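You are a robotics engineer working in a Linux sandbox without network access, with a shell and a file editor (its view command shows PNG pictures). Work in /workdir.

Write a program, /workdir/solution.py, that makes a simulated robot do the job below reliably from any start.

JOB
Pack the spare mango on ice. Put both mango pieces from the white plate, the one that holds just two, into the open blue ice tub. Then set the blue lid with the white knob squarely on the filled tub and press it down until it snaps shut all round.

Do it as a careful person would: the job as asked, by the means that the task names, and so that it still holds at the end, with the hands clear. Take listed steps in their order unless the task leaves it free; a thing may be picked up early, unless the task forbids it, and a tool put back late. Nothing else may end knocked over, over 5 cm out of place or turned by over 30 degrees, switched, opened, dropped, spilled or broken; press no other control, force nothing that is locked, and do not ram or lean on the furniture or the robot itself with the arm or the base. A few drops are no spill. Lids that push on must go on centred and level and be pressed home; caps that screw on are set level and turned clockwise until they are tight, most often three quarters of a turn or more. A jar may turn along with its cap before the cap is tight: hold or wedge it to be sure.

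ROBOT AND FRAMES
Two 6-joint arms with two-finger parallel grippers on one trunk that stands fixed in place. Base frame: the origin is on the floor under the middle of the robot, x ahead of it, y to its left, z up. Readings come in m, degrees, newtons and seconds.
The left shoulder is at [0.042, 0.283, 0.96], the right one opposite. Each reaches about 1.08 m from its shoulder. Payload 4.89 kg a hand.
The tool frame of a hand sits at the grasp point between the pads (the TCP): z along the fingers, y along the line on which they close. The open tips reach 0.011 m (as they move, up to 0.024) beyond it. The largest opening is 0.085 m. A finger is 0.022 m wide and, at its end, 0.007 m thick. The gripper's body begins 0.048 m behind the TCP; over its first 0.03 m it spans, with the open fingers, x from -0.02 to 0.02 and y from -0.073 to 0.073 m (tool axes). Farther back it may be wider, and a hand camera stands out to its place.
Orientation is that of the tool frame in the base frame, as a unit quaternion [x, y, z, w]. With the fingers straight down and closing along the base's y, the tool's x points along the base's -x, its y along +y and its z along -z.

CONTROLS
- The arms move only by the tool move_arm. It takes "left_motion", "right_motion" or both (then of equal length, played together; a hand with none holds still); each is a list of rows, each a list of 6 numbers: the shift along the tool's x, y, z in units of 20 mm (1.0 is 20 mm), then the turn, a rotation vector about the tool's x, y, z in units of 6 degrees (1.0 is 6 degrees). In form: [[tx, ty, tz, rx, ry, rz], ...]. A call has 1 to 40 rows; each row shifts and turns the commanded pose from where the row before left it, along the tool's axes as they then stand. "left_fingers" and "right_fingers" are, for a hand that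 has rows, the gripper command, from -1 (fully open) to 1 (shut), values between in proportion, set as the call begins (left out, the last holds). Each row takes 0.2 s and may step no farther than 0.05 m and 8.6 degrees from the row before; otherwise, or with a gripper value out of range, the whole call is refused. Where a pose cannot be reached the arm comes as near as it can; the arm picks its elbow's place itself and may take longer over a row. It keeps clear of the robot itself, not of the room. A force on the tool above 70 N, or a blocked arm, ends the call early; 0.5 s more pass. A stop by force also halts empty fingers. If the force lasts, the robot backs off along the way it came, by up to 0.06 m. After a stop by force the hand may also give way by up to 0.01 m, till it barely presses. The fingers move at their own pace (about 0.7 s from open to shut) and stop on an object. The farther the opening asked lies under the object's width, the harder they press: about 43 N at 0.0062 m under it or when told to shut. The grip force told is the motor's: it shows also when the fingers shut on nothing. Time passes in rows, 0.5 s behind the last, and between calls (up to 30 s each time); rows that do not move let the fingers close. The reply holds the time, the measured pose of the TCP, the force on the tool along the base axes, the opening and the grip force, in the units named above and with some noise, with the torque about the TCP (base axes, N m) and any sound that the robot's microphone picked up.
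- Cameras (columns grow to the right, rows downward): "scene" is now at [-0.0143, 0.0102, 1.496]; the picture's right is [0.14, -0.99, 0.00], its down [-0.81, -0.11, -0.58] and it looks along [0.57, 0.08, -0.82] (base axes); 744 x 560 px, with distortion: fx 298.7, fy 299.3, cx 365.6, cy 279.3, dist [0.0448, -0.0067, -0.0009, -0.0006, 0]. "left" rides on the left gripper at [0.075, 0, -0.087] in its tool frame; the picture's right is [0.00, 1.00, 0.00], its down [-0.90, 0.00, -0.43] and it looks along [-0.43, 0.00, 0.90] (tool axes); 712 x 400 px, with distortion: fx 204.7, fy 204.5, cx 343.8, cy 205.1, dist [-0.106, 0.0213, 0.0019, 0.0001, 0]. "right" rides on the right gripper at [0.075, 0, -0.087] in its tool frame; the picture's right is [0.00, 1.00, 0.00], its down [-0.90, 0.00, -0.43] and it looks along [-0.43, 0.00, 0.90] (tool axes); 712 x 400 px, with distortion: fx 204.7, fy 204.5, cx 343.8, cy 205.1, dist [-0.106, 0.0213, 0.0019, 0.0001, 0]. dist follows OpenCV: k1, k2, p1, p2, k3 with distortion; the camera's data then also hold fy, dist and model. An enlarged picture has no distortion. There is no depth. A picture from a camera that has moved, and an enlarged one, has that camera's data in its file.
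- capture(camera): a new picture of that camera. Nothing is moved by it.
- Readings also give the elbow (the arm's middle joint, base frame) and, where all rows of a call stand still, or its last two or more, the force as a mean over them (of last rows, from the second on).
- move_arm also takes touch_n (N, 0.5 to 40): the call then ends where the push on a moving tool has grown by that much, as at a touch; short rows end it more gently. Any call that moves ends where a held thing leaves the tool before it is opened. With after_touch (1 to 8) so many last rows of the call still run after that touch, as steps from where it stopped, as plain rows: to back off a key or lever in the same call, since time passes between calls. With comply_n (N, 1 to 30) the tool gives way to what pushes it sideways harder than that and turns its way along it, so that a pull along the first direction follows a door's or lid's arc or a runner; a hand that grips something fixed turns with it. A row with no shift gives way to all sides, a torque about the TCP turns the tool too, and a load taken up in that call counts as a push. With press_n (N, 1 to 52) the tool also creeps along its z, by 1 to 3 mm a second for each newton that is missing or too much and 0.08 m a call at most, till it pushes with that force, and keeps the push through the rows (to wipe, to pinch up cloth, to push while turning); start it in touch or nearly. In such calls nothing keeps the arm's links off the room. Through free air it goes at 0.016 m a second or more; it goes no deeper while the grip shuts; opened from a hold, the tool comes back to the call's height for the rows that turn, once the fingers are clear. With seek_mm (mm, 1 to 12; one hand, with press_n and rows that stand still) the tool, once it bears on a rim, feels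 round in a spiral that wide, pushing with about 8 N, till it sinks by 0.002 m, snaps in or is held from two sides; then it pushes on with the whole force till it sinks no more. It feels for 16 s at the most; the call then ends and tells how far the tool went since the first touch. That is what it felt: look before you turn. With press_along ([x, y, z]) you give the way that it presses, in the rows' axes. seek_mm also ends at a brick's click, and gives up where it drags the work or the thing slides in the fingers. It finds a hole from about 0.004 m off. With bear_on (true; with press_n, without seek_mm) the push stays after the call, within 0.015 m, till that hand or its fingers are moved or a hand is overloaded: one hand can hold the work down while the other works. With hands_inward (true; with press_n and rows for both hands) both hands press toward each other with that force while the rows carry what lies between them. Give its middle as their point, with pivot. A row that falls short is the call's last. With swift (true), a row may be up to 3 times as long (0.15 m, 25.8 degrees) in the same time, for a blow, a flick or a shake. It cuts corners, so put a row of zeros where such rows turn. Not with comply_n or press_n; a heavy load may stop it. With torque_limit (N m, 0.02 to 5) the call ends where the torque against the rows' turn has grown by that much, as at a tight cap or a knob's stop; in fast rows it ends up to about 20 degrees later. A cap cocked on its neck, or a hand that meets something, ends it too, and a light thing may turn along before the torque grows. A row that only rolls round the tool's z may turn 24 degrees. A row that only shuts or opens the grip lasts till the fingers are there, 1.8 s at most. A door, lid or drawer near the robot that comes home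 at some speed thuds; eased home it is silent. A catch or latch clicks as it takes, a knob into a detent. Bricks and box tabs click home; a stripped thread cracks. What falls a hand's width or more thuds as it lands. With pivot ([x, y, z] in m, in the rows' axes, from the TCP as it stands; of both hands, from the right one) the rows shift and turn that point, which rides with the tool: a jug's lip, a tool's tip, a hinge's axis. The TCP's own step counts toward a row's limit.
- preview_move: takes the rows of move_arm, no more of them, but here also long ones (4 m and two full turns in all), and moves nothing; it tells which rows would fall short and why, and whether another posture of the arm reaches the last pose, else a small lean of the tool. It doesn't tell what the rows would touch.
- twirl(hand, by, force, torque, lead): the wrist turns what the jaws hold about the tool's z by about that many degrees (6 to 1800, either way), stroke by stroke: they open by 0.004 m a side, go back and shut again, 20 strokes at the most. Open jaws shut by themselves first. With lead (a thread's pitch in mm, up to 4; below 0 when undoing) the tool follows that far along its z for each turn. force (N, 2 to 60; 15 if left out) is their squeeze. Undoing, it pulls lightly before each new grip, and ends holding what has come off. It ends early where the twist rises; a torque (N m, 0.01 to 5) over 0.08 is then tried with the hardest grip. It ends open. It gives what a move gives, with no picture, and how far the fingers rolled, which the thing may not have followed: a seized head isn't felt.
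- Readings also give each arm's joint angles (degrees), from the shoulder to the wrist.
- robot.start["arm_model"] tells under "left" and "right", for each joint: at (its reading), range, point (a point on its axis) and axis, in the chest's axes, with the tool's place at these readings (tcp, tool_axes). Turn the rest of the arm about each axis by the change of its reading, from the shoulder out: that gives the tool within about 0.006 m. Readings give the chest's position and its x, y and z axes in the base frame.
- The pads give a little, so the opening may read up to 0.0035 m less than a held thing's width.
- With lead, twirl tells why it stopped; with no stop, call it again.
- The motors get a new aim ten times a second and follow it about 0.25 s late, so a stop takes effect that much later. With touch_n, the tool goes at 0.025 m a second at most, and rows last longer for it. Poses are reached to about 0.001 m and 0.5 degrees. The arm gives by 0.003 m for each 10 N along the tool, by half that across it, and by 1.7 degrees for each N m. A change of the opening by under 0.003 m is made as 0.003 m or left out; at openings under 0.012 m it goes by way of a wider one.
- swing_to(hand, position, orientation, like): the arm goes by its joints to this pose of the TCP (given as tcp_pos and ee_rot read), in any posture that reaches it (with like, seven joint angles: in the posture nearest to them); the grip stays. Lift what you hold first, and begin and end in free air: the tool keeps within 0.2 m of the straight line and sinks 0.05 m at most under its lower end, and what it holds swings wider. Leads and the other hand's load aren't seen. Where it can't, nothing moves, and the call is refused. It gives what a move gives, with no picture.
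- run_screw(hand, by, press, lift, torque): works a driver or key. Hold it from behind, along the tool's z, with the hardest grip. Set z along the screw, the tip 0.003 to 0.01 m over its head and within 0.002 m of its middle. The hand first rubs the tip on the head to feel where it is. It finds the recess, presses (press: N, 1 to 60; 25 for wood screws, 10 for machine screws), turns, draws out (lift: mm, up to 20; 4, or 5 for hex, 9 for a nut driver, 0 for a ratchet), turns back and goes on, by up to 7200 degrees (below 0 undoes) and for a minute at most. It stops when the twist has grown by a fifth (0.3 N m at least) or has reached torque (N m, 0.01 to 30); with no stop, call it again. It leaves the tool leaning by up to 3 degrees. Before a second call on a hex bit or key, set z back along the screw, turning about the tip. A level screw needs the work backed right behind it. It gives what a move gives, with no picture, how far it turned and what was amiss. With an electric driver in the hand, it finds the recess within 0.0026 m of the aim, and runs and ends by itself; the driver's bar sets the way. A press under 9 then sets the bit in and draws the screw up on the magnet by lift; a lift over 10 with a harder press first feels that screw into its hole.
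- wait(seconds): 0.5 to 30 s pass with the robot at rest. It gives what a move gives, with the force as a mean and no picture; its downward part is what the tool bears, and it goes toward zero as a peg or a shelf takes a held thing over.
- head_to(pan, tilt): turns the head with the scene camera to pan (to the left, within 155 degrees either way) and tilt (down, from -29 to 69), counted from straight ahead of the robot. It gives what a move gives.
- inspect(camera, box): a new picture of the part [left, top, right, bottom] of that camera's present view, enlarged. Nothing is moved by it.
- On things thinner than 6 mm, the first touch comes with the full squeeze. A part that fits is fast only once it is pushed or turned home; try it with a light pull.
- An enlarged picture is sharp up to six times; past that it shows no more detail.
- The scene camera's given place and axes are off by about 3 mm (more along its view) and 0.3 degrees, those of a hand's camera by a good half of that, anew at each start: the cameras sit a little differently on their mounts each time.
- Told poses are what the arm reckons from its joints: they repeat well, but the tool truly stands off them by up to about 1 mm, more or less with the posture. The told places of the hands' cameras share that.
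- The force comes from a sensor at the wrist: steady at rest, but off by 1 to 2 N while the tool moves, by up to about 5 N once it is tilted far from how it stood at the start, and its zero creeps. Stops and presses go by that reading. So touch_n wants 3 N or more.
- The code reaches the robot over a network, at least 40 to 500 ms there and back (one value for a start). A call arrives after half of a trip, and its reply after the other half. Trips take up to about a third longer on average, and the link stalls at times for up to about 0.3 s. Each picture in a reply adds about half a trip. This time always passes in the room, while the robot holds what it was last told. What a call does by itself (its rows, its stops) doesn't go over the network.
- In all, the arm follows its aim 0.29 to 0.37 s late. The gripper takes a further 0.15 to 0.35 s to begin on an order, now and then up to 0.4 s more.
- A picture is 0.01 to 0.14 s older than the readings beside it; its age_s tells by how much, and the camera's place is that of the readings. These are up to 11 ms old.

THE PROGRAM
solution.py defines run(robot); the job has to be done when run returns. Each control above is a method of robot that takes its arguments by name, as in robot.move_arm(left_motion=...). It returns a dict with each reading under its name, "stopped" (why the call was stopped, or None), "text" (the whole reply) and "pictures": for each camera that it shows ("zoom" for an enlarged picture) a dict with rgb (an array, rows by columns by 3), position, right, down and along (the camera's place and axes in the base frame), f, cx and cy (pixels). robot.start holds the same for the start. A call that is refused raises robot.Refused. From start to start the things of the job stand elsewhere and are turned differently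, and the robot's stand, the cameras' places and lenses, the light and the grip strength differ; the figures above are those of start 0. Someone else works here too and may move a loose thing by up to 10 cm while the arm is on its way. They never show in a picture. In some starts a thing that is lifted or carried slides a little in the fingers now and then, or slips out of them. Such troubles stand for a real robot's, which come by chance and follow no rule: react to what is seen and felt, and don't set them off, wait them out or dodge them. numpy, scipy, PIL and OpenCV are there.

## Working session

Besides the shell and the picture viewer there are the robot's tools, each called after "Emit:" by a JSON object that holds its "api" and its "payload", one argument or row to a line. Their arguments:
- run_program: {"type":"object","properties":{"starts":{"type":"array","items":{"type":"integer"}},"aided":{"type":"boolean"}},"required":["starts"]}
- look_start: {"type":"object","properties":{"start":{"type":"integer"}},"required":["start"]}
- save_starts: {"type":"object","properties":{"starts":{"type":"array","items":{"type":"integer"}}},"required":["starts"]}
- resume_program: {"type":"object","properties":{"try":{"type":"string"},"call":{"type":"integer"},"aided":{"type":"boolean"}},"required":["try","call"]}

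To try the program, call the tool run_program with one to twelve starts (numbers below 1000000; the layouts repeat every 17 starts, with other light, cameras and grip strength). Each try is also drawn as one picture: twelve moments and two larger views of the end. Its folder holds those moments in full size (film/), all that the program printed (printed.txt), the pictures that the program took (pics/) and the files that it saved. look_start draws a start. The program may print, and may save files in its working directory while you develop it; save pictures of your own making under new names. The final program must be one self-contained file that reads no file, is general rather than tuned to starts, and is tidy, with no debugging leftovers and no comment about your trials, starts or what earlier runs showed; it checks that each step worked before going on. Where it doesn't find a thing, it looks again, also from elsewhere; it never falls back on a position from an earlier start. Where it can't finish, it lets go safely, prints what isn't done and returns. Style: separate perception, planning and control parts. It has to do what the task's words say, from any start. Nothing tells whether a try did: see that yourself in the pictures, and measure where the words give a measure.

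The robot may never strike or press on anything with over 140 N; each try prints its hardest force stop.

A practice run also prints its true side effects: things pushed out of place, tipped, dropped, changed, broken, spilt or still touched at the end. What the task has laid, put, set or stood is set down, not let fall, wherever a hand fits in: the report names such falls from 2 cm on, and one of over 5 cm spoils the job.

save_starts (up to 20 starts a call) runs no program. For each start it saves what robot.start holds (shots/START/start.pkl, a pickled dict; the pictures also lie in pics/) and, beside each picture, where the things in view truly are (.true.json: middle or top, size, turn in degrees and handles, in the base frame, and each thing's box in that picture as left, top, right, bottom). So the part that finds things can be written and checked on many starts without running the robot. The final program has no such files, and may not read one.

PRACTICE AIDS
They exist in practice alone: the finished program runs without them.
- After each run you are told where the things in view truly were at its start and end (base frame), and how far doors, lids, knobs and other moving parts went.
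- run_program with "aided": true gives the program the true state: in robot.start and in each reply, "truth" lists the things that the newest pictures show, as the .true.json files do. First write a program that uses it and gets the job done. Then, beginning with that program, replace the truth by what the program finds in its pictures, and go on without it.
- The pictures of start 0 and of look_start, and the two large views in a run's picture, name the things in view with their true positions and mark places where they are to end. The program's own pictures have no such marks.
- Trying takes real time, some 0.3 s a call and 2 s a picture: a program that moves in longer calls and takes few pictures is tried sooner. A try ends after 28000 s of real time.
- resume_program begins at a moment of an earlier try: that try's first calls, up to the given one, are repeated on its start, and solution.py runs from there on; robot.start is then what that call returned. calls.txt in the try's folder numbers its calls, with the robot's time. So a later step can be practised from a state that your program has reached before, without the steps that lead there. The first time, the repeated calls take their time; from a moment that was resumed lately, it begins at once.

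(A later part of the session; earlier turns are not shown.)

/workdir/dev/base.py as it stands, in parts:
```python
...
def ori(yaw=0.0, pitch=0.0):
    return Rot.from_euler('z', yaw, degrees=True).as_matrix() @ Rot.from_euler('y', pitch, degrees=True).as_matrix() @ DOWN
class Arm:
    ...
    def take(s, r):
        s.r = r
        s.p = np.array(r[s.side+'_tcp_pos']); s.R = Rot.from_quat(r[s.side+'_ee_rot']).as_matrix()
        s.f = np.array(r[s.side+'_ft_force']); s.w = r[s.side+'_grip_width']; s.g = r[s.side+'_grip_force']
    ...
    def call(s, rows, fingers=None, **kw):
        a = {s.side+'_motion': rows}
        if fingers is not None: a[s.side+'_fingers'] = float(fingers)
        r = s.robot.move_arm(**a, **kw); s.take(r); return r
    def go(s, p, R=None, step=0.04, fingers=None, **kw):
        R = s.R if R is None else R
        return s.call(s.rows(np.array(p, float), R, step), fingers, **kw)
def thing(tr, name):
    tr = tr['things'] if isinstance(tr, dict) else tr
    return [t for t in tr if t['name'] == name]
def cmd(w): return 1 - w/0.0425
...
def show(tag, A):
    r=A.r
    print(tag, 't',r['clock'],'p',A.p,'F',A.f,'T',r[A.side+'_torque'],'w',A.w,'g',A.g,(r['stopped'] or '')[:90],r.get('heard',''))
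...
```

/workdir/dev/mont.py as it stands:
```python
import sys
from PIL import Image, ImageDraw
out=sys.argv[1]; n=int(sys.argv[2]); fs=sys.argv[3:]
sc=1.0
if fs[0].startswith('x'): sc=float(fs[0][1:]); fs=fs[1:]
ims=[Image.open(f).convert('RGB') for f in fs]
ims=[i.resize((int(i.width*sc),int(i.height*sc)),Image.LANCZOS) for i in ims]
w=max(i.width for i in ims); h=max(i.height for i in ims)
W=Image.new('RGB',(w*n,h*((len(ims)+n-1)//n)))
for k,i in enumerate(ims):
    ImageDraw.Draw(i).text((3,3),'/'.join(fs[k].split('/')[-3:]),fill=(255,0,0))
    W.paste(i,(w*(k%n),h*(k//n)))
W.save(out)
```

```bash
cd /workdir; cat $(ls -d runs/* | tail -1)/printed.txt | cut -c1-170
```

```text
above t 3.7 p [0.6582 0.1505 0.9601] F [0.3 0.  0.5] T [-0.02, 0.04, -0.01] w 0.0524 g 0.0  
down t 5.4 p [0.6576 0.1513 0.8906] F [-0.3 -0.4 -0.3] T [0.03, -0.07, -0.02] w 0.0524 g 0.1  
touch t 8.2 p [0.6571 0.1514 0.8764] F [ 0.  -1.1  1.3] T [0.13, 0.0, 0.01] w 0.0524 g 0.3 stopped in row 10 (left hand): the force on the tool changed by as much as was 
down t 9.4 p [0.6583 0.1506 0.8857] F [-0.3 -0.6  0.5] T [0.08, -0.05, -0.01] w 0.0524 g 0.0  
close 31.0 t 12.6 p [0.6582 0.1507 0.8856] F [-0.2 -0.5  0.4] T [0.06, -0.03, -0.02] w 0.0313 g 0.1  
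close 30.0 t 15.8 p [0.6582 0.1507 0.8856] F [-0.1 -0.3  0.4] T [0.03, -0.02, -0.02] w 0.0305 g 0.0  
close 29.5 t 18.8 p [0.6582 0.1507 0.8856] F [-0.1 -0.4  0.6] T [0.04, -0.04, -0.02] w 0.0297 g 0.2  
close 29.0 t 22.0 p [0.6582 0.1507 0.8856] F [-0.1 -0.5  0.6] T [0.05, -0.03, -0.02] w 0.0297 g 0.6  
close 28.5 t 25.1 p [0.6582 0.1507 0.8856] F [ 0.  -0.3  0.4] T [0.03, -0.02, -0.02] w 0.0292 g 1.1  
close 28.0 t 28.1 p [0.6582 0.1507 0.8857] F [-0.2 -0.5  0.2] T [0.06, -0.04, -0.02] w 0.0289 g 2.1  
close 27.5 t 30.9 p [0.6582 0.1507 0.8858] F [-0.2 -0.5  0.6] T [0.07, -0.06, -0.02] w 0.0289 g 3.2  
       [('mango piece', [0.659, 0.152, 0.867], -91.0, 13), ('ice tub', [0.633, -0.029, 0.888], -113.0, 0), ('mango piece', [0.66, 0.21, 0.867], -90.0, 2), ('ice tub lid',
above t 36.2 p [0.6608 0.2105 0.9604] F [-0.3 -0.8 -0.4] T [0.09, -0.03, -0.02] w 0.0532 g 0.1  
down t 38.0 p [0.6593 0.2099 0.8898] F [ 0.1 -0.8  0. ] T [0.11, 0.0, 0.0] w 0.0532 g 0.2  
touch t 40.6 p [0.6601 0.2102 0.8769] F [-0.6 -0.4  2.3] T [0.01, -0.07, 0.0] w 0.0491 g 0.4 stopped in row 9 (left hand): the force on the tool changed by as much as was
down t 41.8 p [0.6599 0.2091 0.8848] F [-0.5  0.  -0.2] T [-0.03, -0.09, -0.03] w 0.0524 g 0.2  
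close 31.0 t 45.0 p [0.66   0.2092 0.8848] F [-0.3 -0.1 -0.2] T [-0.02, -0.08, -0.03] w 0.0313 g 0.1  
close 30.0 t 48.4 p [0.66   0.2091 0.8848] F [ 0.  -0.2 -0.3] T [0.01, -0.04, -0.03] w 0.0305 g 1.0  
close 29.0 t 51.8 p [0.6598 0.2091 0.8859] F [-0.6 -0.2  2.2] T [-0.01, -0.06, -0.03] w 0.0284 g 3.2  
close 28.0 t 55.5 p [0.6599 0.2089 0.8854] F [-0.1  0.1  0.1] T [-0.07, -0.05, -0.02] w 0.0284 g 0.0 stopped in row 1 (left hand): the held thing left the tool; the comma
close 27.0 t 58.5 p [0.6599 0.2089 0.8855] F [-0.1  0.1  0.1] T [-0.05, -0.04, -0.02] w 0.0273 g 0.0  
close 26.0 t 61.7 p [0.6599 0.2089 0.8855] F [-0.2  0.2  0.2] T [-0.08, -0.04, -0.02] w 0.0265 g 0.5  
close 25.0 t 64.9 p [0.6599 0.2089 0.8857] F [-0.4  0.1  0. ] T [-0.06, -0.03, -0.02] w 0.0259 g 1.3  
close 24.0 t 68.3 p [0.66   0.2091 0.8863] F [-0.6 -0.6  2.1] T [0.02, -0.01, -0.01] w 0.0248 g 3.3  
       [('mango piece', [0.659, 0.152, 0.867], -91.0, 13), ('ice tub', [0.633, -0.029, 0.888], -113.0, 0), ('mango piece', [0.661, 0.211, 0.867], -104.0, 4)]
above t 78.5 p [ 0.6603 -0.2499  0.9605] F [0.3 0.3 0.3] T [-0.05, 0.03, 0.0] w 0.0605 g 0.0  
down t 82.2 p [ 0.6597 -0.2499  0.8945] F [ 0.6  0.4 -0.2] T [-0.05, 0.08, 0.01] w 0.0599 g 0.2  
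shut t 84.4 p [ 0.6597 -0.2499  0.8948] F [0.3 0.2 0.3] T [-0.01, 0.03, 0.02] w 0.0292 g 43.1  
up t 86.4 p [ 0.6601 -0.25    0.9901] F [ 0.3  0.  -1.2] T [-0.01, 0.04, -0.03] w 0.0292 g 42.9  
over t 88.9 p [ 0.6333 -0.0288  0.9894] F [ 0.6  0.4 -0.7] T [-0.05, 0.07, -0.02] w 0.0292 g 43.2  
       [('ice tub', [0.633, -0.029, 0.888], -113.0, 0), ('ice tub lid', [0.634, -0.029, 0.965], -90.0, 0)]
touch [0, 0] t 93.5 p [ 0.6321 -0.0285  0.9686] F [0.6 0.  0.9] T [0.0, 0.06, 0.01] w 0.0292 g 42.9 stopped in row 10 (right hand): the force on the tool changed by as mu
press t 95.1 p [ 0.6322 -0.0284  0.9685] F [ 0.2 -0.1  6.3] T [-0.02, 0.12, 0.0] w 0.0292 g 43.2  
       [('ice tub', [0.632, -0.028, 0.888], -113.0, 0), ('ice tub lid', [0.633, -0.028, 0.945], -90.0, 0)]
       [('ice tub', [0.632, -0.028, 0.888], -113.0, 0), ('ice tub lid', [0.633, -0.028, 0.963], -90.0, 0)]
touch [0.002, 0] t 101.6 p [ 0.633  -0.0281  0.9687] F [0.3 0.2 0.7] T [-0.04, 0.04, 0.0] w 0.0292 g 43.1 stopped in row 9 (right hand): the force on the tool changed by 
press t 103.2 p [ 0.6332 -0.028   0.9686] F [-0.2  0.1  7.9] T [-0.1, 0.12, 0.01] w 0.0292 g 42.3  
       [('ice tub', [0.633, -0.028, 0.888], -113.0, 0), ('ice tub lid', [0.633, -0.028, 0.945], -90.0, 0)]
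       [('ice tub', [0.633, -0.028, 0.888], -113.0, 0), ('ice tub lid', [0.633, -0.028, 0.962], -90.0, 0)]
touch [0.004, 0] t 109.9 p [ 0.6372 -0.0283  0.9686] F [0.2 0.7 0. ] T [-0.09, 0.03, 0.01] w 0.0292 g 42.9 stopped in row 10 (right hand): the force on the tool changed b
press t 111.5 p [ 0.6371 -0.0283  0.9681] F [-1.2 -0.1  9. ] T [-0.11, 0.05, 0.0] w 0.0292 g 42.9  
       [('ice tub', [0.634, -0.028, 0.888], -113.0, 0), ('ice tub lid', [0.638, -0.028, 0.944], -90.0, 3)]
       [('ice tub', [0.634, -0.028, 0.888], -113.0, 0), ('ice tub lid', [0.638, -0.028, 0.962], -90.0, 3)]
touch [0.007, 0] t 118.0 p [ 0.64   -0.0286  0.9694] F [0.8 0.8 0.4] T [-0.12, 0.11, 0.01] w 0.0292 g 42.4 stopped in row 9 (right hand): the force on the tool changed by
press t 119.6 p [ 0.6398 -0.0286  0.9692] F [-0.7  0.   6.2] T [-0.1, 0.03, 0.0] w 0.0292 g 42.7  
       [('ice tub', [0.634, -0.028, 0.888], -113.0, 0), ('ice tub lid', [0.641, -0.028, 0.945], -90.0, 4)]
       [('ice tub', [0.634, -0.028, 0.888], -113.0, 0), ('ice tub lid', [0.641, -0.028, 0.963], -90.0, 4)]
touch [0, 0.002] t 126.1 p [ 0.6332 -0.0264  0.9685] F [ 1.  -0.2  1.3] T [0.02, 0.07, 0.0] w 0.0292 g 42.8 stopped in row 9 (right hand): the force on the tool changed b
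press t 127.7 p [ 0.6333 -0.0263  0.9684] F [ 0.4 -0.6  6.9] T [0.04, 0.13, 0.0] w 0.0292 g 42.6  
       [('ice tub', [0.634, -0.027, 0.888], -113.0, 0), ('ice tub lid', [0.634, -0.026, 0.945], -90.0, 0)]
       [('ice tub', [0.634, -0.027, 0.888], -113.0, 0), ('ice tub lid', [0.633, -0.026, 0.963], -90.0, 1)]
touch [0, 0.004] t 134.2 p [ 0.6347 -0.0227  0.9704] F [ 0.1  0.2 -0.6] T [-0.07, -0.01, -0.01] w 0.0292 g 43.1 stopped in row 9 (right hand): the force on the tool chang
press t 135.8 p [ 0.6349 -0.023   0.9683] F [-0.4  0.8  9.6] T [0.09, 0.07, -0.01] w 0.0292 g 42.4  
       [('ice tub', [0.635, -0.023, 0.888], -112.0, 0), ('ice tub lid', [0.635, -0.023, 0.945], -90.0, 0)]
       [('ice tub', [0.635, -0.023, 0.888], -112.0, 0), ('ice tub lid', [0.634, -0.023, 0.961], -90.0, 1)]
touch [0, 0.007] t 142.0 p [ 0.6353 -0.0166  0.9712] F [0. 0. 1.] T [0.02, -0.02, -0.01] w 0.0292 g 42.9 stopped in row 8 (right hand): the force on the tool changed by a
press t 143.6 p [ 0.6353 -0.0163  0.9705] F [-0.8 -1.3  5.6] T [0.15, 0.02, 0.0] w 0.0292 g 42.5  
       [('ice tub', [0.635, -0.023, 0.888], -112.0, 0), ('ice tub lid', [0.635, -0.016, 0.947], -90.0, 0)]
       [('ice tub', [0.635, -0.023, 0.888], -112.0, 0), ('ice tub lid', [0.635, -0.016, 0.964], -90.0, 1)]
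touch [0, 0] t 150.0 p [ 0.6356 -0.0235  0.9688] F [0.  0.1 0.6] T [0.03, -0.01, -0.01] w 0.0292 g 42.7 stopped in row 10 (right hand): the force on the tool changed by a
press t 151.6 p [ 0.6356 -0.0236  0.9683] F [-0.9 -0.2  5. ] T [0.1, 0.0, 0.0] w 0.0292 g 42.8  
       [('ice tub', [0.635, -0.023, 0.888], -112.0, 0), ('ice tub lid', [0.636, -0.023, 0.945], -90.0, 0)]
touch t 153.6 p [ 0.6357 -0.0235  0.9685] F [-0.2  0.3  0.6] T [0.06, 0.01, 0.01] w 0.0292 g 43.1 stopped in row 3 (right hand): the force on the tool changed by as much 
press 20 t 155.2 p [ 0.6355 -0.0234  0.9681] F [-2.  -0.7 17.6] T [0.02, 0.1, 0.0] w 0.0292 g 43.0  
press 26 t 156.8 p [ 0.6349 -0.0234  0.9671] F [-4.7  0.3 23.8] T [-0.01, 0.1, 0.0] w 0.0292 g 42.7  snap
open t 159.4 p [ 0.6358 -0.0235  0.9673] F [0.4 0.7 0.1] T [-0.11, 0.05, 0.0] w 0.0605 g 0.0  
up t 161.0 p [ 0.635  -0.0238  0.9979] F [ 0.   0.7 -0.4] T [-0.09, 0.0, -0.03] w 0.0605 g 0.0  
       [('ice tub', [0.636, -0.023, 0.888], -112.0, 0), ('ice tub lid', [0.636, -0.023, 0.943], -90.0, 0)]
rim touch t 169.2 p [ 0.6936 -0.0232  0.9586] F [0.6 0.1 0.3] T [-0.01, 0.09, 0.0] w 0.0 g 28.9 stopped in row 9 (right hand): the force on the tool changed by as much as
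rim press t 170.8 p [ 0.6938 -0.0234  0.9583] F [-2.7 -2.  26.3] T [-0.13, 0.36, 0.04] w 0.0 g 32.9  
rim touch t 177.4 p [0.6362 0.0354 0.9588] F [1.  0.3 1.4] T [-0.04, 0.14, 0.01] w 0.0 g 27.7 stopped in row 8 (right hand): the force on the tool changed by as much as w
rim press t 179.0 p [0.6362 0.0361 0.9586] F [-2.4 -1.7 27.6] T [-0.09, 0.34, -0.01] w 0.0 g 33.1  
rim touch t 185.7 p [ 0.5785 -0.0229  0.9587] F [0.2 0.9 0.6] T [-0.12, 0.0, -0.01] w 0.0 g 28.3 stopped in row 8 (right hand): the force on the tool changed by as much a
rim press t 187.3 p [ 0.5784 -0.0229  0.9584] F [-4.2 -2.1 27.2] T [-0.18, 0.21, -0.02] w 0.0 g 33.2  
rim touch t 194.1 p [ 0.6368 -0.0806  0.9588] F [ 0.2 -0.1  1.1] T [0.0, 0.05, 0.01] w 0.0 g 28.0 stopped in row 9 (right hand): the force on the tool changed by as much 
rim press t 195.6 p [ 0.6369 -0.0807  0.9585] F [-3.9 -2.8 29.1] T [-0.05, 0.28, 0.07] w 0.0 g 32.8  
up t 199.0 p [ 0.6358 -0.023   1.0607] F [ 0.1  0.5 -0.5] T [-0.06, 0.02, -0.01] w 0.0 g 28.7  
       [('mango piece', [0.659, 0.152, 0.867], -91.0, 13), ('ice tub', [0.637, -0.023, 0.888], -112.0, 0), ('mango piece', [0.661, 0.211, 0.867], -104.0, 4), ('ice tub li
```

```bash
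cd /workdir; sed -n '1,48p' runs/004_start0/calls.txt | tr '\n' ';'; P=runs/004_start0/pics; python3 dev/mont.py pics/a.png 2 $(ls $P/*zoom.png); cat > solution.py <<'E'
def run(robot):
    print(robot.start['clock'])
E
```

```text
1 3.7 s move_arm;2 5.4 s move_arm;3 8.2 s move_arm;4 9.4 s move_arm;5 11.0 s move_arm;6 12.6 s move_arm;7 14.4 s move_arm;8 15.8 s move_arm;9 17.2 s move_arm;10 18.8 s move_arm;11 20.4 s move_arm;12 22.0 s move_arm;13 23.6 s move_arm;14 25.1 s move_arm;15 26.5 s move_arm;16 28.1 s move_arm;17 29.5 s move_arm;18 30.9 s move_arm;19 32.7 s move_arm;20 34.1 s move_arm;21 34.4 s inspect;22 36.2 s move_arm;23 38.0 s move_arm;24 40.6 s move_arm;25 41.8 s move_arm;26 43.4 s move_arm;27 45.0 s move_arm;28 46.8 s move_arm;29 48.4 s move_arm;30 50.0 s move_arm;31 51.8 s move_arm;32 53.4 s move_arm;33 55.5 s move_arm;34 57.1 s move_arm;35 58.5 s move_arm;36 60.1 s move_arm;37 61.7 s move_arm;38 63.3 s move_arm;39 64.9 s move_arm;40 66.5 s move_arm;41 68.3 s move_arm;42 69.8 s move_arm;43 71.2 s move_arm;44 71.6 s inspect;45 76.0 s move_arm;46 78.5 s move_arm;47 82.2 s move_arm;48 84.4 s move_arm;
```

View /workdir/pics/a.png

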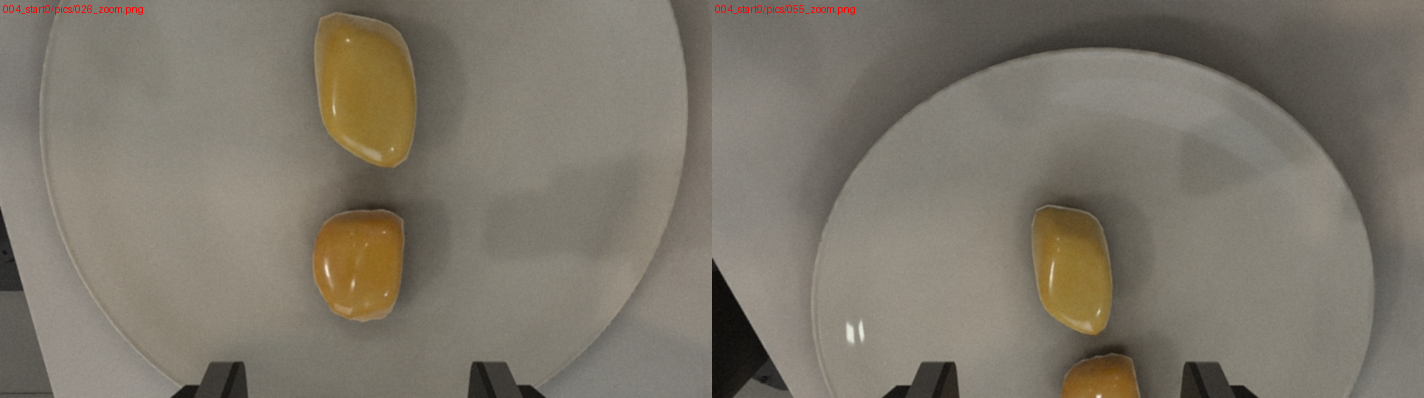

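Emit:
{"api": "resume_program", "payload": {
  "try": "004_start0",
  "call": 21
}}

```text
start 0: the program ran to its end; ended at 35 s after 0 calls; force stops 0; side effects: none; picture: runs/005_start0/film.png
truly, at the start (base frame, m): mango piece middle [0.658, 0.151, 0.867], turned -91.0 degrees; ice tub middle [0.633, -0.029, 0.888], turned -113.0 degrees; mango piece middle [0.66, 0.21, 0.867], turned -90.0 degrees; side plate middle [0.66, 0.18, 0.86], turned -90.0 degrees; ice tub lid middle [0.66, -0.25, 0.871], turned -90.0 degrees; mango piece middle [0.945, 0.282, 1.126], turned -67.0 degrees; spoon middle [0.815, 0.34, 0.859], turned -84.0 degrees; tea strainer middle [0.835, 0.125, 0.874], turned 78.0 degrees
truly, at the end (base frame, m): mango piece middle [0.659, 0.152, 0.867], turned -91.0 degrees; ice tub middle [0.633, -0.029, 0.888], turned -113.0 degrees; mango piece middle [0.66, 0.21, 0.867], turned -90.0 degrees; side plate middle [0.66, 0.18, 0.86], turned -90.0 degrees; tea strainer middle [0.835, 0.125, 0.874], turned 78.0 degrees; spoon middle [0.815, 0.34, 0.859], turned -84.0 degrees; drinking glass middle [0.835, -0.03, 0.912], turned -90.0 degrees; blender speed dial middle [0.895, 0.3, 0.936], turned to 0.0 degrees (shut 0.0, open 120.0); drinking glass middle [0.825, -0.15, 0.912], turned -70.0 degrees; mango piece middle [0.945, 0.282, 1.126], turned -67.0 degrees; blender base middle [0.99, 0.3, 0.931], turned -90.0 degrees; mango piece middle [0.968, 0.291, 1.109], turned 113.0 degrees; blender jar middle [0.977, 0.32, 1.116], turned 123.0 degrees; mango piece middle [0.957, 0.31, 1.17], turned -100.0 degrees; mango piece middle [0.997, 0.281, 1.14], turned -165.0 degrees; ice tub lid middle [0.66, -0.25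, 0.871], turned -90.0 degrees
truly, parts that move: blender speed dial turns from 0 (shut) to 120 (open) degrees: 0 at the start, 0 to 0 on the way, 0 at the end; left counter cupboard door turns from 0 (shut) to 108 (open) degrees: 0 at the start, 0 to 0 on the way, 0 at the end
34.4
```

Emit:
{"api": "resume_program", "payload": {
  "try": "004_start0",
  "call": 31
}}

```text
start 0: the program ran to its end; ended at 52 s after 0 calls; force stops 0; side effects: bowl mango is still touched; picture: runs/006_start0/film.png
truly, at the start (base frame, m): mango piece middle [0.658, 0.151, 0.867], turned -91.0 degrees; ice tub middle [0.633, -0.029, 0.888], turned -113.0 degrees; mango piece middle [0.66, 0.21, 0.867], turned -90.0 degrees; side plate middle [0.66, 0.18, 0.86], turned -90.0 degrees; ice tub lid middle [0.66, -0.25, 0.871], turned -90.0 degrees; mango piece middle [0.945, 0.282, 1.126], turned -67.0 degrees; spoon middle [0.815, 0.34, 0.859], turned -84.0 degrees; tea strainer middle [0.835, 0.125, 0.874], turned 78.0 degrees
truly, at the end (base frame, m): mango piece middle [0.659, 0.152, 0.867], turned -91.0 degrees; ice tub middle [0.633, -0.029, 0.888], turned -113.0 degrees; mango piece middle [0.66, 0.209, 0.867], turned -98.0 degrees; side plate middle [0.66, 0.18, 0.86], turned -90.0 degrees; spoon middle [0.815, 0.34, 0.859], turned -84.0 degrees; tea strainer middle [0.835, 0.125, 0.874], turned 78.0 degrees; blender speed dial middle [0.895, 0.3, 0.936], turned to 0.0 degrees (shut 0.0, open 120.0); pulse button middle [0.903, 0.319, 0.902], slid to -0.0 (shut 0.0, open 0.003); drinking glass middle [0.835, -0.03, 0.912], turned -90.0 degrees; blender base middle [0.99, 0.3, 0.931], turned -90.0 degrees; mango piece middle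 [0.945, 0.282, 1.126], turned -67.0 degrees; mango piece middle [0.968, 0.291, 1.109], turned 113.0 degrees; blender jar middle [0.977, 0.32, 1.116], turned 123.0 degrees; drinking glass middle [0.825, -0.15, 0.912], turned -70.0 degrees; ice tub lid middle [0.66, -0.25, 0.871], turned -90.0 degrees; left counter cupboard door middle [0.564, 0.243, 0.485], turned to 0.0 degrees (shut 0.0, open 108.0)
truly, parts that move: blender speed dial turns from 0 (shut) to 120 (open) degrees: 0 at the start, 0 to 0 on the way, 0 at the end; pulse button slides from 0 (shut) to 3 (open) mm: -0 at the start, -0 to -0 on the way, -0 at the end; left counter cupboard door turns from 0 (shut) to 108 (open) degrees: 0 at the start, 0 to 0 on the way, 0 at the end
51.8
```

Emit:
{"api": "resume_program", "payload": {
  "try": "004_start0",
  "call": 33
}}

```text
start 0: the program ran to its end; ended at 56 s after 0 calls; force stops 0; side effects: bowl mango broken; bowl mango is still touched; picture: runs/007_start0/film.png
truly, at the start (base frame, m): mango piece middle [0.658, 0.151, 0.867], turned -91.0 degrees; ice tub middle [0.633, -0.029, 0.888], turned -113.0 degrees; mango piece middle [0.66, 0.21, 0.867], turned -90.0 degrees; side plate middle [0.66, 0.18, 0.86], turned -90.0 degrees; ice tub lid middle [0.66, -0.25, 0.871], turned -90.0 degrees; mango piece middle [0.945, 0.282, 1.126], turned -67.0 degrees; spoon middle [0.815, 0.34, 0.859], turned -84.0 degrees; tea strainer middle [0.835, 0.125, 0.874], turned 78.0 degrees
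truly, at the end (base frame, m): mango piece middle [0.659, 0.152, 0.867], turned -91.0 degrees; ice tub middle [0.633, -0.029, 0.888], turned -113.0 degrees; mango piece middle [0.661, 0.21, 0.867], turned -104.0 degrees; side plate middle [0.66, 0.18, 0.86], turned -90.0 degrees; spoon middle [0.815, 0.34, 0.859], turned -84.0 degrees; tea strainer middle [0.835, 0.125, 0.874], turned 78.0 degrees; blender speed dial middle [0.895, 0.3, 0.936], turned to 0.0 degrees (shut 0.0, open 120.0); drinking glass middle [0.835, -0.03, 0.912], turned -90.0 degrees; blender base middle [0.99, 0.3, 0.931], turned -90.0 degrees; mango piece middle [0.945, 0.282, 1.126], turned -67.0 degrees; mango piece middle [0.968, 0.291, 1.109], turned 113.0 degrees; blender jar middle [0.977, 0.32, 1.116], turned 123.0 degrees; drinking glass middle [0.825, -0.15, 0.912], turned -70.0 degrees; ice tub lid middle [0.66, -0.25, 0.871], turned -90.0 degrees; left counter cupboard door middle [0.564, 0.243, 0.485], turned to 0.0 degrees (shut 0.0, open 108.0); mango piece middle [0.957, 0.31, 1.17], turned -100.0 degrees
truly, parts that move: blender speed dial turns from 0 (shut) to 120 (open) degrees: 0 at the start, 0 to 0 on the way, 0 at the end; left counter cupboard door turns from 0 (shut) to 108 (open) degrees: 0 at the start, 0 to 0 on the way, 0 at the end
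55.5
```

```bash
cd /workdir; cat dev/base.py > solution.py; cat >> solution.py <<'E'
def run(robot):
    tr = robot.start['truth']
    lid = np.array(thing(tr,'ice tub lid')[0]['centre'])
    ms = [np.array(t['centre']) for t in thing(tr,'mango piece') if t['centre'][2]<0.9]
    L, R = Arm(robot,'left'), Arm(robot,'right')
    r=robot.preview_move(left_motion=Z); print(list(r.keys()))
    def series(A,w,n=3):
        A.call([[0,0.01,0,0,0,0]],cmd(w/1000)); out=[(A.r['clock'],A.w,A.g,A.f[2],(A.r['stopped'] or '')[:60])]
        for i in range(n):
            A.take(robot.wait(seconds=0.5)); out.append((A.r['clock'],A.w,A.g,A.f[2]))
        print('close',w,' | '.join(' '.join(str(v) for v in o) for o in out))
    O=ori()
    R.go([lid[0],lid[1],0.96],O,fingers=cmd(0.06)); R.go([lid[0],lid[1],0.897],O,step=0.02)
    for w in (31.5,31,30.5,30,29.5,29,28,27):
        R.call(Z,cmd(0.036)); series(R,w)
    R.call(Z,cmd(0.06)); R.go([lid[0],lid[1],1.0],O)
    for k,m in enumerate(ms):
        O = ori(-90 if k==0 else -105)
        L.go([m[0],m[1],0.96],O,fingers=cmd(0.052))
        L.go([m[0],m[1],0.8855],O,step=0.02); show('down',L)
        for w in ([30,29.5,29,28.5,28,27.5,27,26.5,26] if k==0 else [31,30.5,30,29.5,29,28.5,28,27.5,27]):
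            L.call(Z*1,cmd(0.035))
            series(L,w)
        L.call(Z*1,cmd(0.05))
        L.go([m[0],m[1],0.96],O)
E
```

```text
(no output)
```

Emit:
{"api": "run_program", "payload": {
  "starts": [0],
  "aided": true
}}

```text
start 0: the program ran to its end; ended at 210 s after 143 calls; force stops 0; side effects: bowl mango broken; picture: runs/008_start0/film.png
truly, at the start (base frame, m): mango piece middle [0.658, 0.151, 0.867], turned -91.0 degrees; ice tub middle [0.633, -0.029, 0.888], turned -113.0 degrees; mango piece middle [0.66, 0.21, 0.867], turned -90.0 degrees; side plate middle [0.66, 0.18, 0.86], turned -90.0 degrees; ice tub lid middle [0.66, -0.25, 0.871], turned -90.0 degrees; mango piece middle [0.945, 0.282, 1.126], turned -67.0 degrees; spoon middle [0.815, 0.34, 0.859], turned -84.0 degrees; tea strainer middle [0.835, 0.125, 0.874], turned 78.0 degrees
truly, at the end (base frame, m): mango piece middle [0.662, 0.152, 0.867], turned -90.0 degrees; ice tub middle [0.633, -0.029, 0.888], turned -113.0 degrees; mango piece middle [0.662, 0.21, 0.867], turned -102.0 degrees; side plate middle [0.66, 0.18, 0.86], turned -90.0 degrees; ice tub lid middle [0.66, -0.248, 0.871], turned -90.0 degrees; drinking glass middle [0.84, -0.27, 0.912], turned -50.0 degrees; tea strainer middle [0.835, 0.125, 0.874], turned 78.0 degrees; spoon middle [0.815, 0.34, 0.859], turned -84.0 degrees; drinking glass middle [0.825, -0.15, 0.912], turned -70.0 degrees; ice cube middle [0.624, 0.008, 0.87], turned 103.0 degrees; ice cube middle [0.666, -0.009, 0.87], turned 31.0 degrees; blender speed dial middle [0.895, 0.3, 0.936], turned to 0.0 degrees (shut 0.0, open 120.0); ice cube middle [0.633, -0.029, 0.87], turned -113.0 degrees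; drinking glass middle [0.85, -0.4, 0.912], turned -30.0 degrees; pulse button middle [0.903, 0.319, 0.902], slid to -0.0 (shut 0.0, open 0.003); drinking glass middle [0.835, -0.03, 0.912], turned -90.0 degrees
truly, parts that move: right counter cupboard door turns from 0 (shut) to 108 (open) degrees: 0 at the start, 0 to 0 on the way, 0 at the end; blender speed dial turns from 0 (shut) to 120 (open) degrees: 0 at the start, 0 to 0 on the way, 0 at the end; pulse button slides from 0 (shut) to 3 (open) mm: -0 at the start, -0 to -0 on the way, -0 at the end
2
close 30 29.3 0.03 0.0 0.4  | 30.6 0.03 0.0 0.5 | 32.0 0.03 0.0 0.5 | 33.3 0.03 0.1 0.5
close 29.5 36.5 0.0292 0.0 0.6  | 37.8 0.0292 0.4 0.6 | 39.2 0.0292 0.0 0.3 | 40.5 0.0292 0.1 0.3
close 29 43.5 0.0292 0.3 0.1  | 44.9 0.0292 0.1 0.0 | 46.2 0.0292 0.2 0.3 | 47.6 0.0292 0.3 0.1
close 28 50.5 0.0292 2.4 0.1  | 51.9 0.0292 2.4 0.1 | 53.3 0.0292 2.0 0.1 | 54.6 0.0292 2.3 0.2
close 27 57.8 0.0292 16.4 0.0  | 59.1 0.0292 16.0 -0.2 | 60.5 0.0292 16.3 0.1 | 61.8 0.0292 16.0 -0.4
down t 70.6 p [0.6586 0.1502 0.8855] F [-0.8 -0.6  0. ] T [0.07, -0.12, 0.0] w 0.0524 g 0.1  
close 30 73.7 0.0305 0.1 -0.1  | 75.1 0.0305 0.1 -0.1 | 76.4 0.0305 0.1 -0.1 | 77.8 0.0305 0.0 0.0
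close 29.5 81.0 0.0297 0.3 -0.1  | 82.3 0.0297 0.2 0.1 | 83.6 0.0297 0.2 -0.1 | 85.0 0.0297 0.5 0.1
close 29 88.2 0.0297 0.2 0.0  | 89.5 0.0297 0.4 -0.2 | 90.9 0.0297 0.3 0.1 | 92.2 0.0297 0.1 0.3
close 28.5 95.6 0.0292 1.2 -0.3  | 96.9 0.0292 0.6 -0.2 | 98.3 0.0292 0.6 -0.6 | 99.6 0.0292 1.0 -0.4
close 28 102.8 0.0289 2.3 -0.2  | 104.1 0.0289 2.2 -0.4 | 105.5 0.0289 1.8 -0.4 | 106.8 0.0289 1.9 -0.2
close 27.5 109.8 0.0284 3.0 -0.1  | 111.2 0.0284 2.7 -0.2 | 112.5 0.0284 2.6 -0.1 | 113.8 0.0284 2.6 -0.2
close 27 116.8 0.0284 3.7 -0.2  | 118.2 0.0284 3.8 0.1 | 119.5 0.0284 3.1 0.0 | 120.9 0.0284 3.4 0.0
close 26.5 124.3 0.0281 6.5 -0.3  | 125.6 0.0275 6.5 -0.4 | 127.0 0.0281 6.6 -0.3 | 128.3 0.0281 7.2 -0.2
close 26 131.5 0.0281 5.1 -0.4  | 132.8 0.0281 5.3 -0.2 | 134.2 0.0281 5.0 -0.1 | 135.6 0.0281 5.7 -0.1
down t 142.5 p [0.66   0.2103 0.8854] F [ 0.4 -0.2  0.4] T [0.02, 0.05, 0.01] w 0.0532 g 0.0  
close 31 145.7 0.0313 0.0 0.3  | 147.1 0.0313 0.0 0.1 | 148.4 0.0313 0.1 0.3 | 149.8 0.0313 0.1 0.1
close 30.5 153.0 0.03 0.0 0.2  | 154.3 0.0305 0.2 0.4 | 155.7 0.03 0.1 0.3 | 157.0 0.0305 0.1 0.3
close 30 160.2 0.03 0.2 0.2  | 161.6 0.0305 0.0 0.0 | 162.9 0.0305 0.0 0.3 | 164.3 0.0305 0.1 0.1
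close 29.5 167.2 0.0297 1.1 0.4  | 168.6 0.0297 0.7 0.6 | 169.9 0.0297 0.6 0.7 | 171.3 0.0297 1.0 0.5
close 29 174.3 0.0297 0.7 -0.8  | 175.6 0.0297 0.6 -0.5 | 177.0 0.0297 0.8 -0.6 | 178.3 0.0297 0.7 -0.7
close 28.5 181.3 0.0284 4.9 1.5  | 182.6 0.0284 5.2 1.6 | 184.0 0.0284 4.9 1.6 | 185.3 0.0284 5.2 1.3
close 28 188.3 0.0289 2.8 0.3  | 189.7 0.0289 3.1 0.2 | 191.0 0.0289 3.0 0.3 | 192.4 0.0289 3.1 0.4
close 27.5 195.3 0.0284 3.3 0.0  | 196.7 0.0284 3.4 0.4 | 198.1 0.0284 3.5 0.3 | 199.4 0.0284 3.5 0.5
close 27 202.4 0.0232 23.5 1.6  | 203.7 0.0267 0.1 -0.3 | 205.1 0.0267 0.1 -0.7 | 206.4 0.0267 0.0 -0.4
```

```bash
cd /workdir; head -12 $(ls -d runs/* | tail -1)/printed.txt | cut -c1-200
```

```text
['stopped', 'text', 'every row is in reach', 'truth', 'pictures']
close 31.5 7.8 0.0313 0.1 0.2  | 9.1 0.0313 0.0 0.3 | 10.5 0.0313 0.1 0.2 | 11.8 0.0313 0.0 0.4
close 31 15.2 0.0313 0.1 0.5  | 16.6 0.0313 0.0 0.3 | 17.9 0.0313 0.1 0.6 | 19.3 0.0313 0.1 0.4
close 30.5 22.0 0.03 0.0 0.3  | 23.4 0.03 0.0 0.5 | 24.7 0.03 0.1 0.3 | 26.1 0.03 0.1 0.2
close 30 29.3 0.03 0.0 0.4  | 30.6 0.03 0.0 0.5 | 32.0 0.03 0.0 0.5 | 33.3 0.03 0.1 0.5
close 29.5 36.5 0.0292 0.0 0.6  | 37.8 0.0292 0.4 0.6 | 39.2 0.0292 0.0 0.3 | 40.5 0.0292 0.1 0.3
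close 29 43.5 0.0292 0.3 0.1  | 44.9 0.0292 0.1 0.0 | 46.2 0.0292 0.2 0.3 | 47.6 0.0292 0.3 0.1
close 28 50.5 0.0292 2.4 0.1  | 51.9 0.0292 2.4 0.1 | 53.3 0.0292 2.0 0.1 | 54.6 0.0292 2.3 0.2
close 27 57.8 0.0292 16.4 0.0  | 59.1 0.0292 16.0 -0.2 | 60.5 0.0292 16.3 0.1 | 61.8 0.0292 16.0 -0.4
down t 70.6 p [0.6586 0.1502 0.8855] F [-0.8 -0.6  0. ] T [0.07, -0.12, 0.0] w 0.0524 g 0.1  
close 30 73.7 0.0305 0.1 -0.1  | 75.1 0.0305 0.1 -0.1 | 76.4 0.0305 0.1 -0.1 | 77.8 0.0305 0.0 0.0
close 29.5 81.0 0.0297 0.3 -0.1  | 82.3 0.0297 0.2 0.1 | 83.6 0.0297 0.2 -0.1 | 85.0 0.0297 0.5 0.1
```

```bash
cd /workdir; cat dev/base.py > solution.py; cat >> solution.py <<'E'
def run(robot):
    tr = robot.start['truth']
    lid = np.array(thing(tr,'ice tub lid')[0]['centre'])
    ms = [np.array(t['centre']) for t in thing(tr,'mango piece') if t['centre'][2]<0.9]
    L, R = Arm(robot,'left'), Arm(robot,'right')
    def reps(A,w,frm,rows,n):
        out=[]
        for i in range(n):
            A.call(Z,cmd((w+frm)/1000)); t=A.r['clock']
            A.call(Z*rows,cmd(w/1000)); out.append('%.1f/%.1f(%.1f)%s'%(A.w*1000,A.g,A.r['clock']-t,'!' if A.r['stopped'] else ''))
        print('close',w,'from +',frm,'rows',rows,':',' '.join(out))
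    O=ori()
    R.go([lid[0],lid[1],0.96],O,fingers=cmd(0.06)); R.go([lid[0],lid[1],0.897],O,step=0.02)
    for w in (28.6,28.2,27.8,27.4,27,26,25):
        for frm in (3.2,8): reps(R,w,frm,1,3)
    R.call(Z,cmd(0.06)); R.go([lid[0],lid[1],1.0],O)
    for k,m in enumerate(ms):
        O = ori(-90 if k==0 else -103)
        L.go([m[0],m[1],0.96],O,fingers=cmd(0.052))
        L.go([m[0],m[1],0.883],O,step=0.02); show('down',L)
        for w in ([29.5,29,28.5,28] if k==0 else [30,29.5,29,28.5]):
            for frm,rows in ((3.2,1),(3.2,3),(8,1),(20,1)):
                reps(L,w,frm,rows,4)
        L.call(Z*1,cmd(0.05))
        L.go([m[0],m[1],0.96],O)
E
```

```text
(no output)
```

Emit:
{"api": "run_program", "payload": {
  "starts": [0],
  "aided": true
}}

```text
start 0: the program ran to its end; ended at 601 s after 352 calls; force stops 0; side effects: none; picture: runs/009_start0/film.png
truly, at the start (base frame, m): mango piece middle [0.658, 0.151, 0.867], turned -91.0 degrees; ice tub middle [0.633, -0.029, 0.888], turned -113.0 degrees; mango piece middle [0.66, 0.21, 0.867], turned -90.0 degrees; side plate middle [0.66, 0.18, 0.86], turned -90.0 degrees; ice tub lid middle [0.66, -0.25, 0.871], turned -90.0 degrees; mango piece middle [0.945, 0.282, 1.126], turned -67.0 degrees; spoon middle [0.815, 0.34, 0.859], turned -84.0 degrees; tea strainer middle [0.835, 0.125, 0.874], turned 78.0 degrees
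truly, at the end (base frame, m): mango piece middle [0.66, 0.152, 0.867], turned -88.0 degrees; ice tub middle [0.633, -0.029, 0.888], turned -113.0 degrees; mango piece middle [0.66, 0.209, 0.867], turned -112.0 degrees; side plate middle [0.66, 0.18, 0.86], turned -90.0 degrees; ice tub lid middle [0.66, -0.249, 0.871], turned -90.0 degrees; drinking glass middle [0.84, -0.27, 0.912], turned -50.0 degrees; tea strainer middle [0.835, 0.125, 0.874], turned 78.0 degrees; spoon middle [0.815, 0.34, 0.859], turned -84.0 degrees; drinking glass middle [0.825, -0.15, 0.912], turned -70.0 degrees; ice cube middle [0.624, 0.008, 0.87], turned 103.0 degrees; ice cube middle [0.666, -0.009, 0.87], turned 31.0 degrees; blender speed dial middle [0.895, 0.3, 0.936], turned to 0.0 degrees (shut 0.0, open 120.0); ice cube middle [0.633, -0.029, 0.87], turned -113.0 degrees; drinking glass middle [0.85, -0.4, 0.912], turned -30.0 degrees; pulse button middle [0.903, 0.319, 0.902], slid to -0.0 (shut 0.0, open 0.003); drinking glass middle [0.835, -0.03, 0.912], turned -90.0 degrees
truly, parts that move: right counter cupboard door turns from 0 (shut) to 108 (open) degrees: 0 at the start, 0 to 0 on the way, 0 at the end; blender speed dial turns from 0 (shut) to 120 (open) degrees: 0 at the start, 0 to 0 on the way, 0 at the end; pulse button slides from 0 (shut) to 3 (open) mm: -0 at the start, -0 to -0 on the way, -0 at the end
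0(1.6) 29.7/0.0(1.6)
close 29 from + 3.2 rows 1 : 29.2/0.9(1.8) 29.2/0.4(1.9) 29.2/0.8(1.9) 29.2/0.2(1.8)
close 29 from + 3.2 rows 3 : 29.7/0.4(1.6) 29.7/0.1(1.6) 29.7/0.0(1.6) 29.7/0.1(1.6)
close 29 from + 8 rows 1 : 29.7/0.1(1.6) 29.7/0.0(1.6) 29.7/0.0(1.6) 29.7/0.1(1.3)
close 29 from + 20 rows 1 : 29.2/0.0(1.6) 29.7/0.1(1.6) 29.7/0.0(1.6) 29.7/0.0(1.6)
close 28.5 from + 3.2 rows 1 : 28.9/0.7(1.8) 29.2/0.9(1.9) 29.2/0.6(1.8) 29.2/0.7(1.8)
close 28.5 from + 3.2 rows 3 : 28.9/1.2(1.6) 28.9/0.7(1.5) 29.2/1.1(1.6) 29.2/0.8(1.6)
close 28.5 from + 8 rows 1 : 29.2/0.9(1.8) 28.9/1.1(1.5) 28.9/1.4(1.6) 29.2/0.8(1.4)
close 28.5 from + 20 rows 1 : 29.2/0.4(1.8) 29.2/0.2(1.5) 28.9/1.2(1.6) 28.9/0.6(1.6)
close 28 from + 3.2 rows 1 : 28.4/1.7(1.9) 28.9/1.4(1.8) 28.1/5.0(1.8) 28.9/1.0(1.8)
close 28 from + 3.2 rows 3 : 28.9/1.0(1.6) 28.4/1.9(1.6) 28.9/1.2(1.6) 28.9/1.0(1.6)
close 28 from + 8 rows 1 : 28.4/1.8(1.6) 28.9/1.1(1.6) 28.9/0.7(1.6) 28.4/2.1(1.4)
close 28 from + 20 rows 1 : 28.9/1.4(1.8) 28.9/1.3(1.8) 28.4/1.9(1.6) 28.9/1.1(1.6)
down t 379.9 p [0.6607 0.2097 0.8831] F [-0.4  0.   0.1] T [-0.02, -0.07, 0.0] w 0.0532 g 0.1  
close 30 from + 3.2 rows 1 : 30.5/0.0(1.8) 30.8/0.8(1.8) 29.7/0.1(1.8) 30.5/1.3(1.8)
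close 30 from + 3.2 rows 3 : 30.5/0.6(1.6) 30.5/0.1(1.6) 30.5/0.3(1.6) 30.5/0.0(1.6)
close 30 from + 8 rows 1 : 30.8/0.0(1.6) 30.0/1.0(2.0) 30.5/0.4(1.6) 30.5/0.9(1.5)
close 30 from + 20 rows 1 : 30.5/0.6(1.8) 30.5/0.1(1.8) 30.5/0.4(1.5) 30.8/0.2(1.6)
close 29.5 from + 3.2 rows 1 : 30.0/1.0(1.5) 30.5/0.5(1.8) 30.0/2.2(1.8) 30.0/1.4(1.8)
close 29.5 from + 3.2 rows 3 : 30.0/1.1(1.6) 30.5/0.5(1.5) 30.0/1.5(1.6) 29.7/0.2(1.6)
close 29.5 from + 8 rows 1 : 29.7/0.1(1.6) 29.7/0.0(1.6) 29.7/0.1(1.4) 29.7/0.0(1.6)
close 29.5 from + 20 rows 1 : 29.7/0.1(1.6) 29.7/0.2(1.8) 29.7/0.2(1.6) 29.7/0.0(1.7)
close 29 from + 3.2 rows 1 : 28.9/0.1(1.8) 28.9/0.0(1.8) 28.9/0.0(1.8) 28.9/0.1(1.9)
close 29 from + 3.2 rows 3 : 28.9/0.0(1.6) 28.9/0.0(1.6) 28.9/0.0(1.6) 28.9/0.1(1.5)
close 29 from + 8 rows 1 : 28.9/0.0(1.6) 28.9/0.1(1.6) 28.9/0.0(2.0) 28.9/0.2(1.3)
close 29 from + 20 rows 1 : 28.9/0.1(1.6) 28.9/0.1(1.8) 28.9/0.0(1.8) 28.9/0.0(1.6)
close 28.5 from + 3.2 rows 1 : 28.9/0.1(1.8) 28.9/0.1(1.8) 28.9/0.0(1.8) 28.9/0.0(1.9)
close 28.5 from + 3.2 rows 3 : 28.9/0.0(1.6) 28.9/0.1(1.6) 28.9/0.0(1.6) 28.9/0.1(1.6)
close 28.5 from + 8 rows 1 : 28.9/0.1(1.6) 28.9/0.1(1.4) 28.9/0.1(1.6) 28.9/0.0(1.6)
close 28.5 from + 20 rows 1 : 28.9/0.1(1.6) 28.9/0.1(1.6) 28.9/0.1(1.8) 28.9/0.0(1.6)
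```

```bash
cd /workdir; head -22 $(ls -d runs/* | tail -1)/printed.txt | cut -c1-200
```

```text
close 28.6 from + 3.2 rows 1 : 29.2/2.3(1.9) 29.2/1.4(1.8) 29.2/0.3(1.8)
close 28.6 from + 8 rows 1 : 29.2/2.5(1.6) 29.2/1.1(1.6) 29.2/0.5(1.6)
close 28.2 from + 3.2 rows 1 : 29.2/2.6(1.8) 29.2/3.5(1.8) 29.2/1.2(1.8)
close 28.2 from + 8 rows 1 : 29.2/3.0(1.6) 29.2/0.9(1.5) 29.2/3.1(1.6)
close 27.8 from + 3.2 rows 1 : 32.1/0.0(1.9) 38.1/0.6(1.8) 29.2/40.4(1.8)
close 27.8 from + 8 rows 1 : 29.2/40.3(1.6) 29.2/3.3(1.6) 29.2/3.8(1.6)
close 27.4 from + 3.2 rows 1 : 29.2/38.6(1.6) 29.2/40.9(1.8) 29.2/41.5(1.8)
close 27.4 from + 8 rows 1 : 29.2/40.8(1.8) 29.2/41.3(1.8) 29.2/41.5(1.8)
close 27 from + 3.2 rows 1 : 29.2/20.0(1.9) 29.2/20.5(1.8) 29.2/20.1(1.8)
close 27 from + 8 rows 1 : 29.2/16.3(1.4) 29.2/16.5(1.4) 29.2/16.3(1.8)
close 26 from + 3.2 rows 1 : 29.2/20.0(1.8) 29.2/20.4(1.4) 29.2/20.3(1.6)
close 26 from + 8 rows 1 : 29.2/20.1(1.8) 29.2/19.9(1.8) 29.2/17.0(1.7)
close 25 from + 3.2 rows 1 : 29.2/20.8(1.3) 29.2/21.5(1.6) 29.2/22.3(1.6)
close 25 from + 8 rows 1 : 29.2/20.4(1.4) 29.2/20.3(1.5) 29.2/20.3(1.4)
down t 158.0 p [0.6584 0.1512 0.883 ] F [ 0.1 -0.5 -0.8] T [0.05, 0.01, -0.02] w 0.0524 g 0.0  
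close 29.5 from + 3.2 rows 1 : 29.7/0.3(1.8) 29.7/0.1(1.8) 29.7/0.0(1.8) 29.7/0.0(1.9)
close 29.5 from + 3.2 rows 3 : 29.7/0.0(1.6) 29.7/0.1(1.6) 29.7/0.0(1.6) 29.7/0.2(1.6)
close 29.5 from + 8 rows 1 : 29.7/0.0(1.4) 29.7/0.0(1.6) 29.7/0.1(1.3) 29.7/0.0(1.6)
close 29.5 from + 20 rows 1 : 29.7/0.0(1.8) 29.7/0.0(1.8) 29.7/0.0(1.6) 29.7/0.0(1.6)
close 29 from + 3.2 rows 1 : 29.2/0.9(1.8) 29.2/0.4(1.9) 29.2/0.8(1.9) 29.2/0.2(1.8)
close 29 from + 3.2 rows 3 : 29.7/0.4(1.6) 29.7/0.1(1.6) 29.7/0.0(1.6) 29.7/0.1(1.6)
close 29 from + 8 rows 1 : 29.7/0.1(1.6) 29.7/0.0(1.6) 29.7/0.0(1.6) 29.7/0.1(1.3)
```

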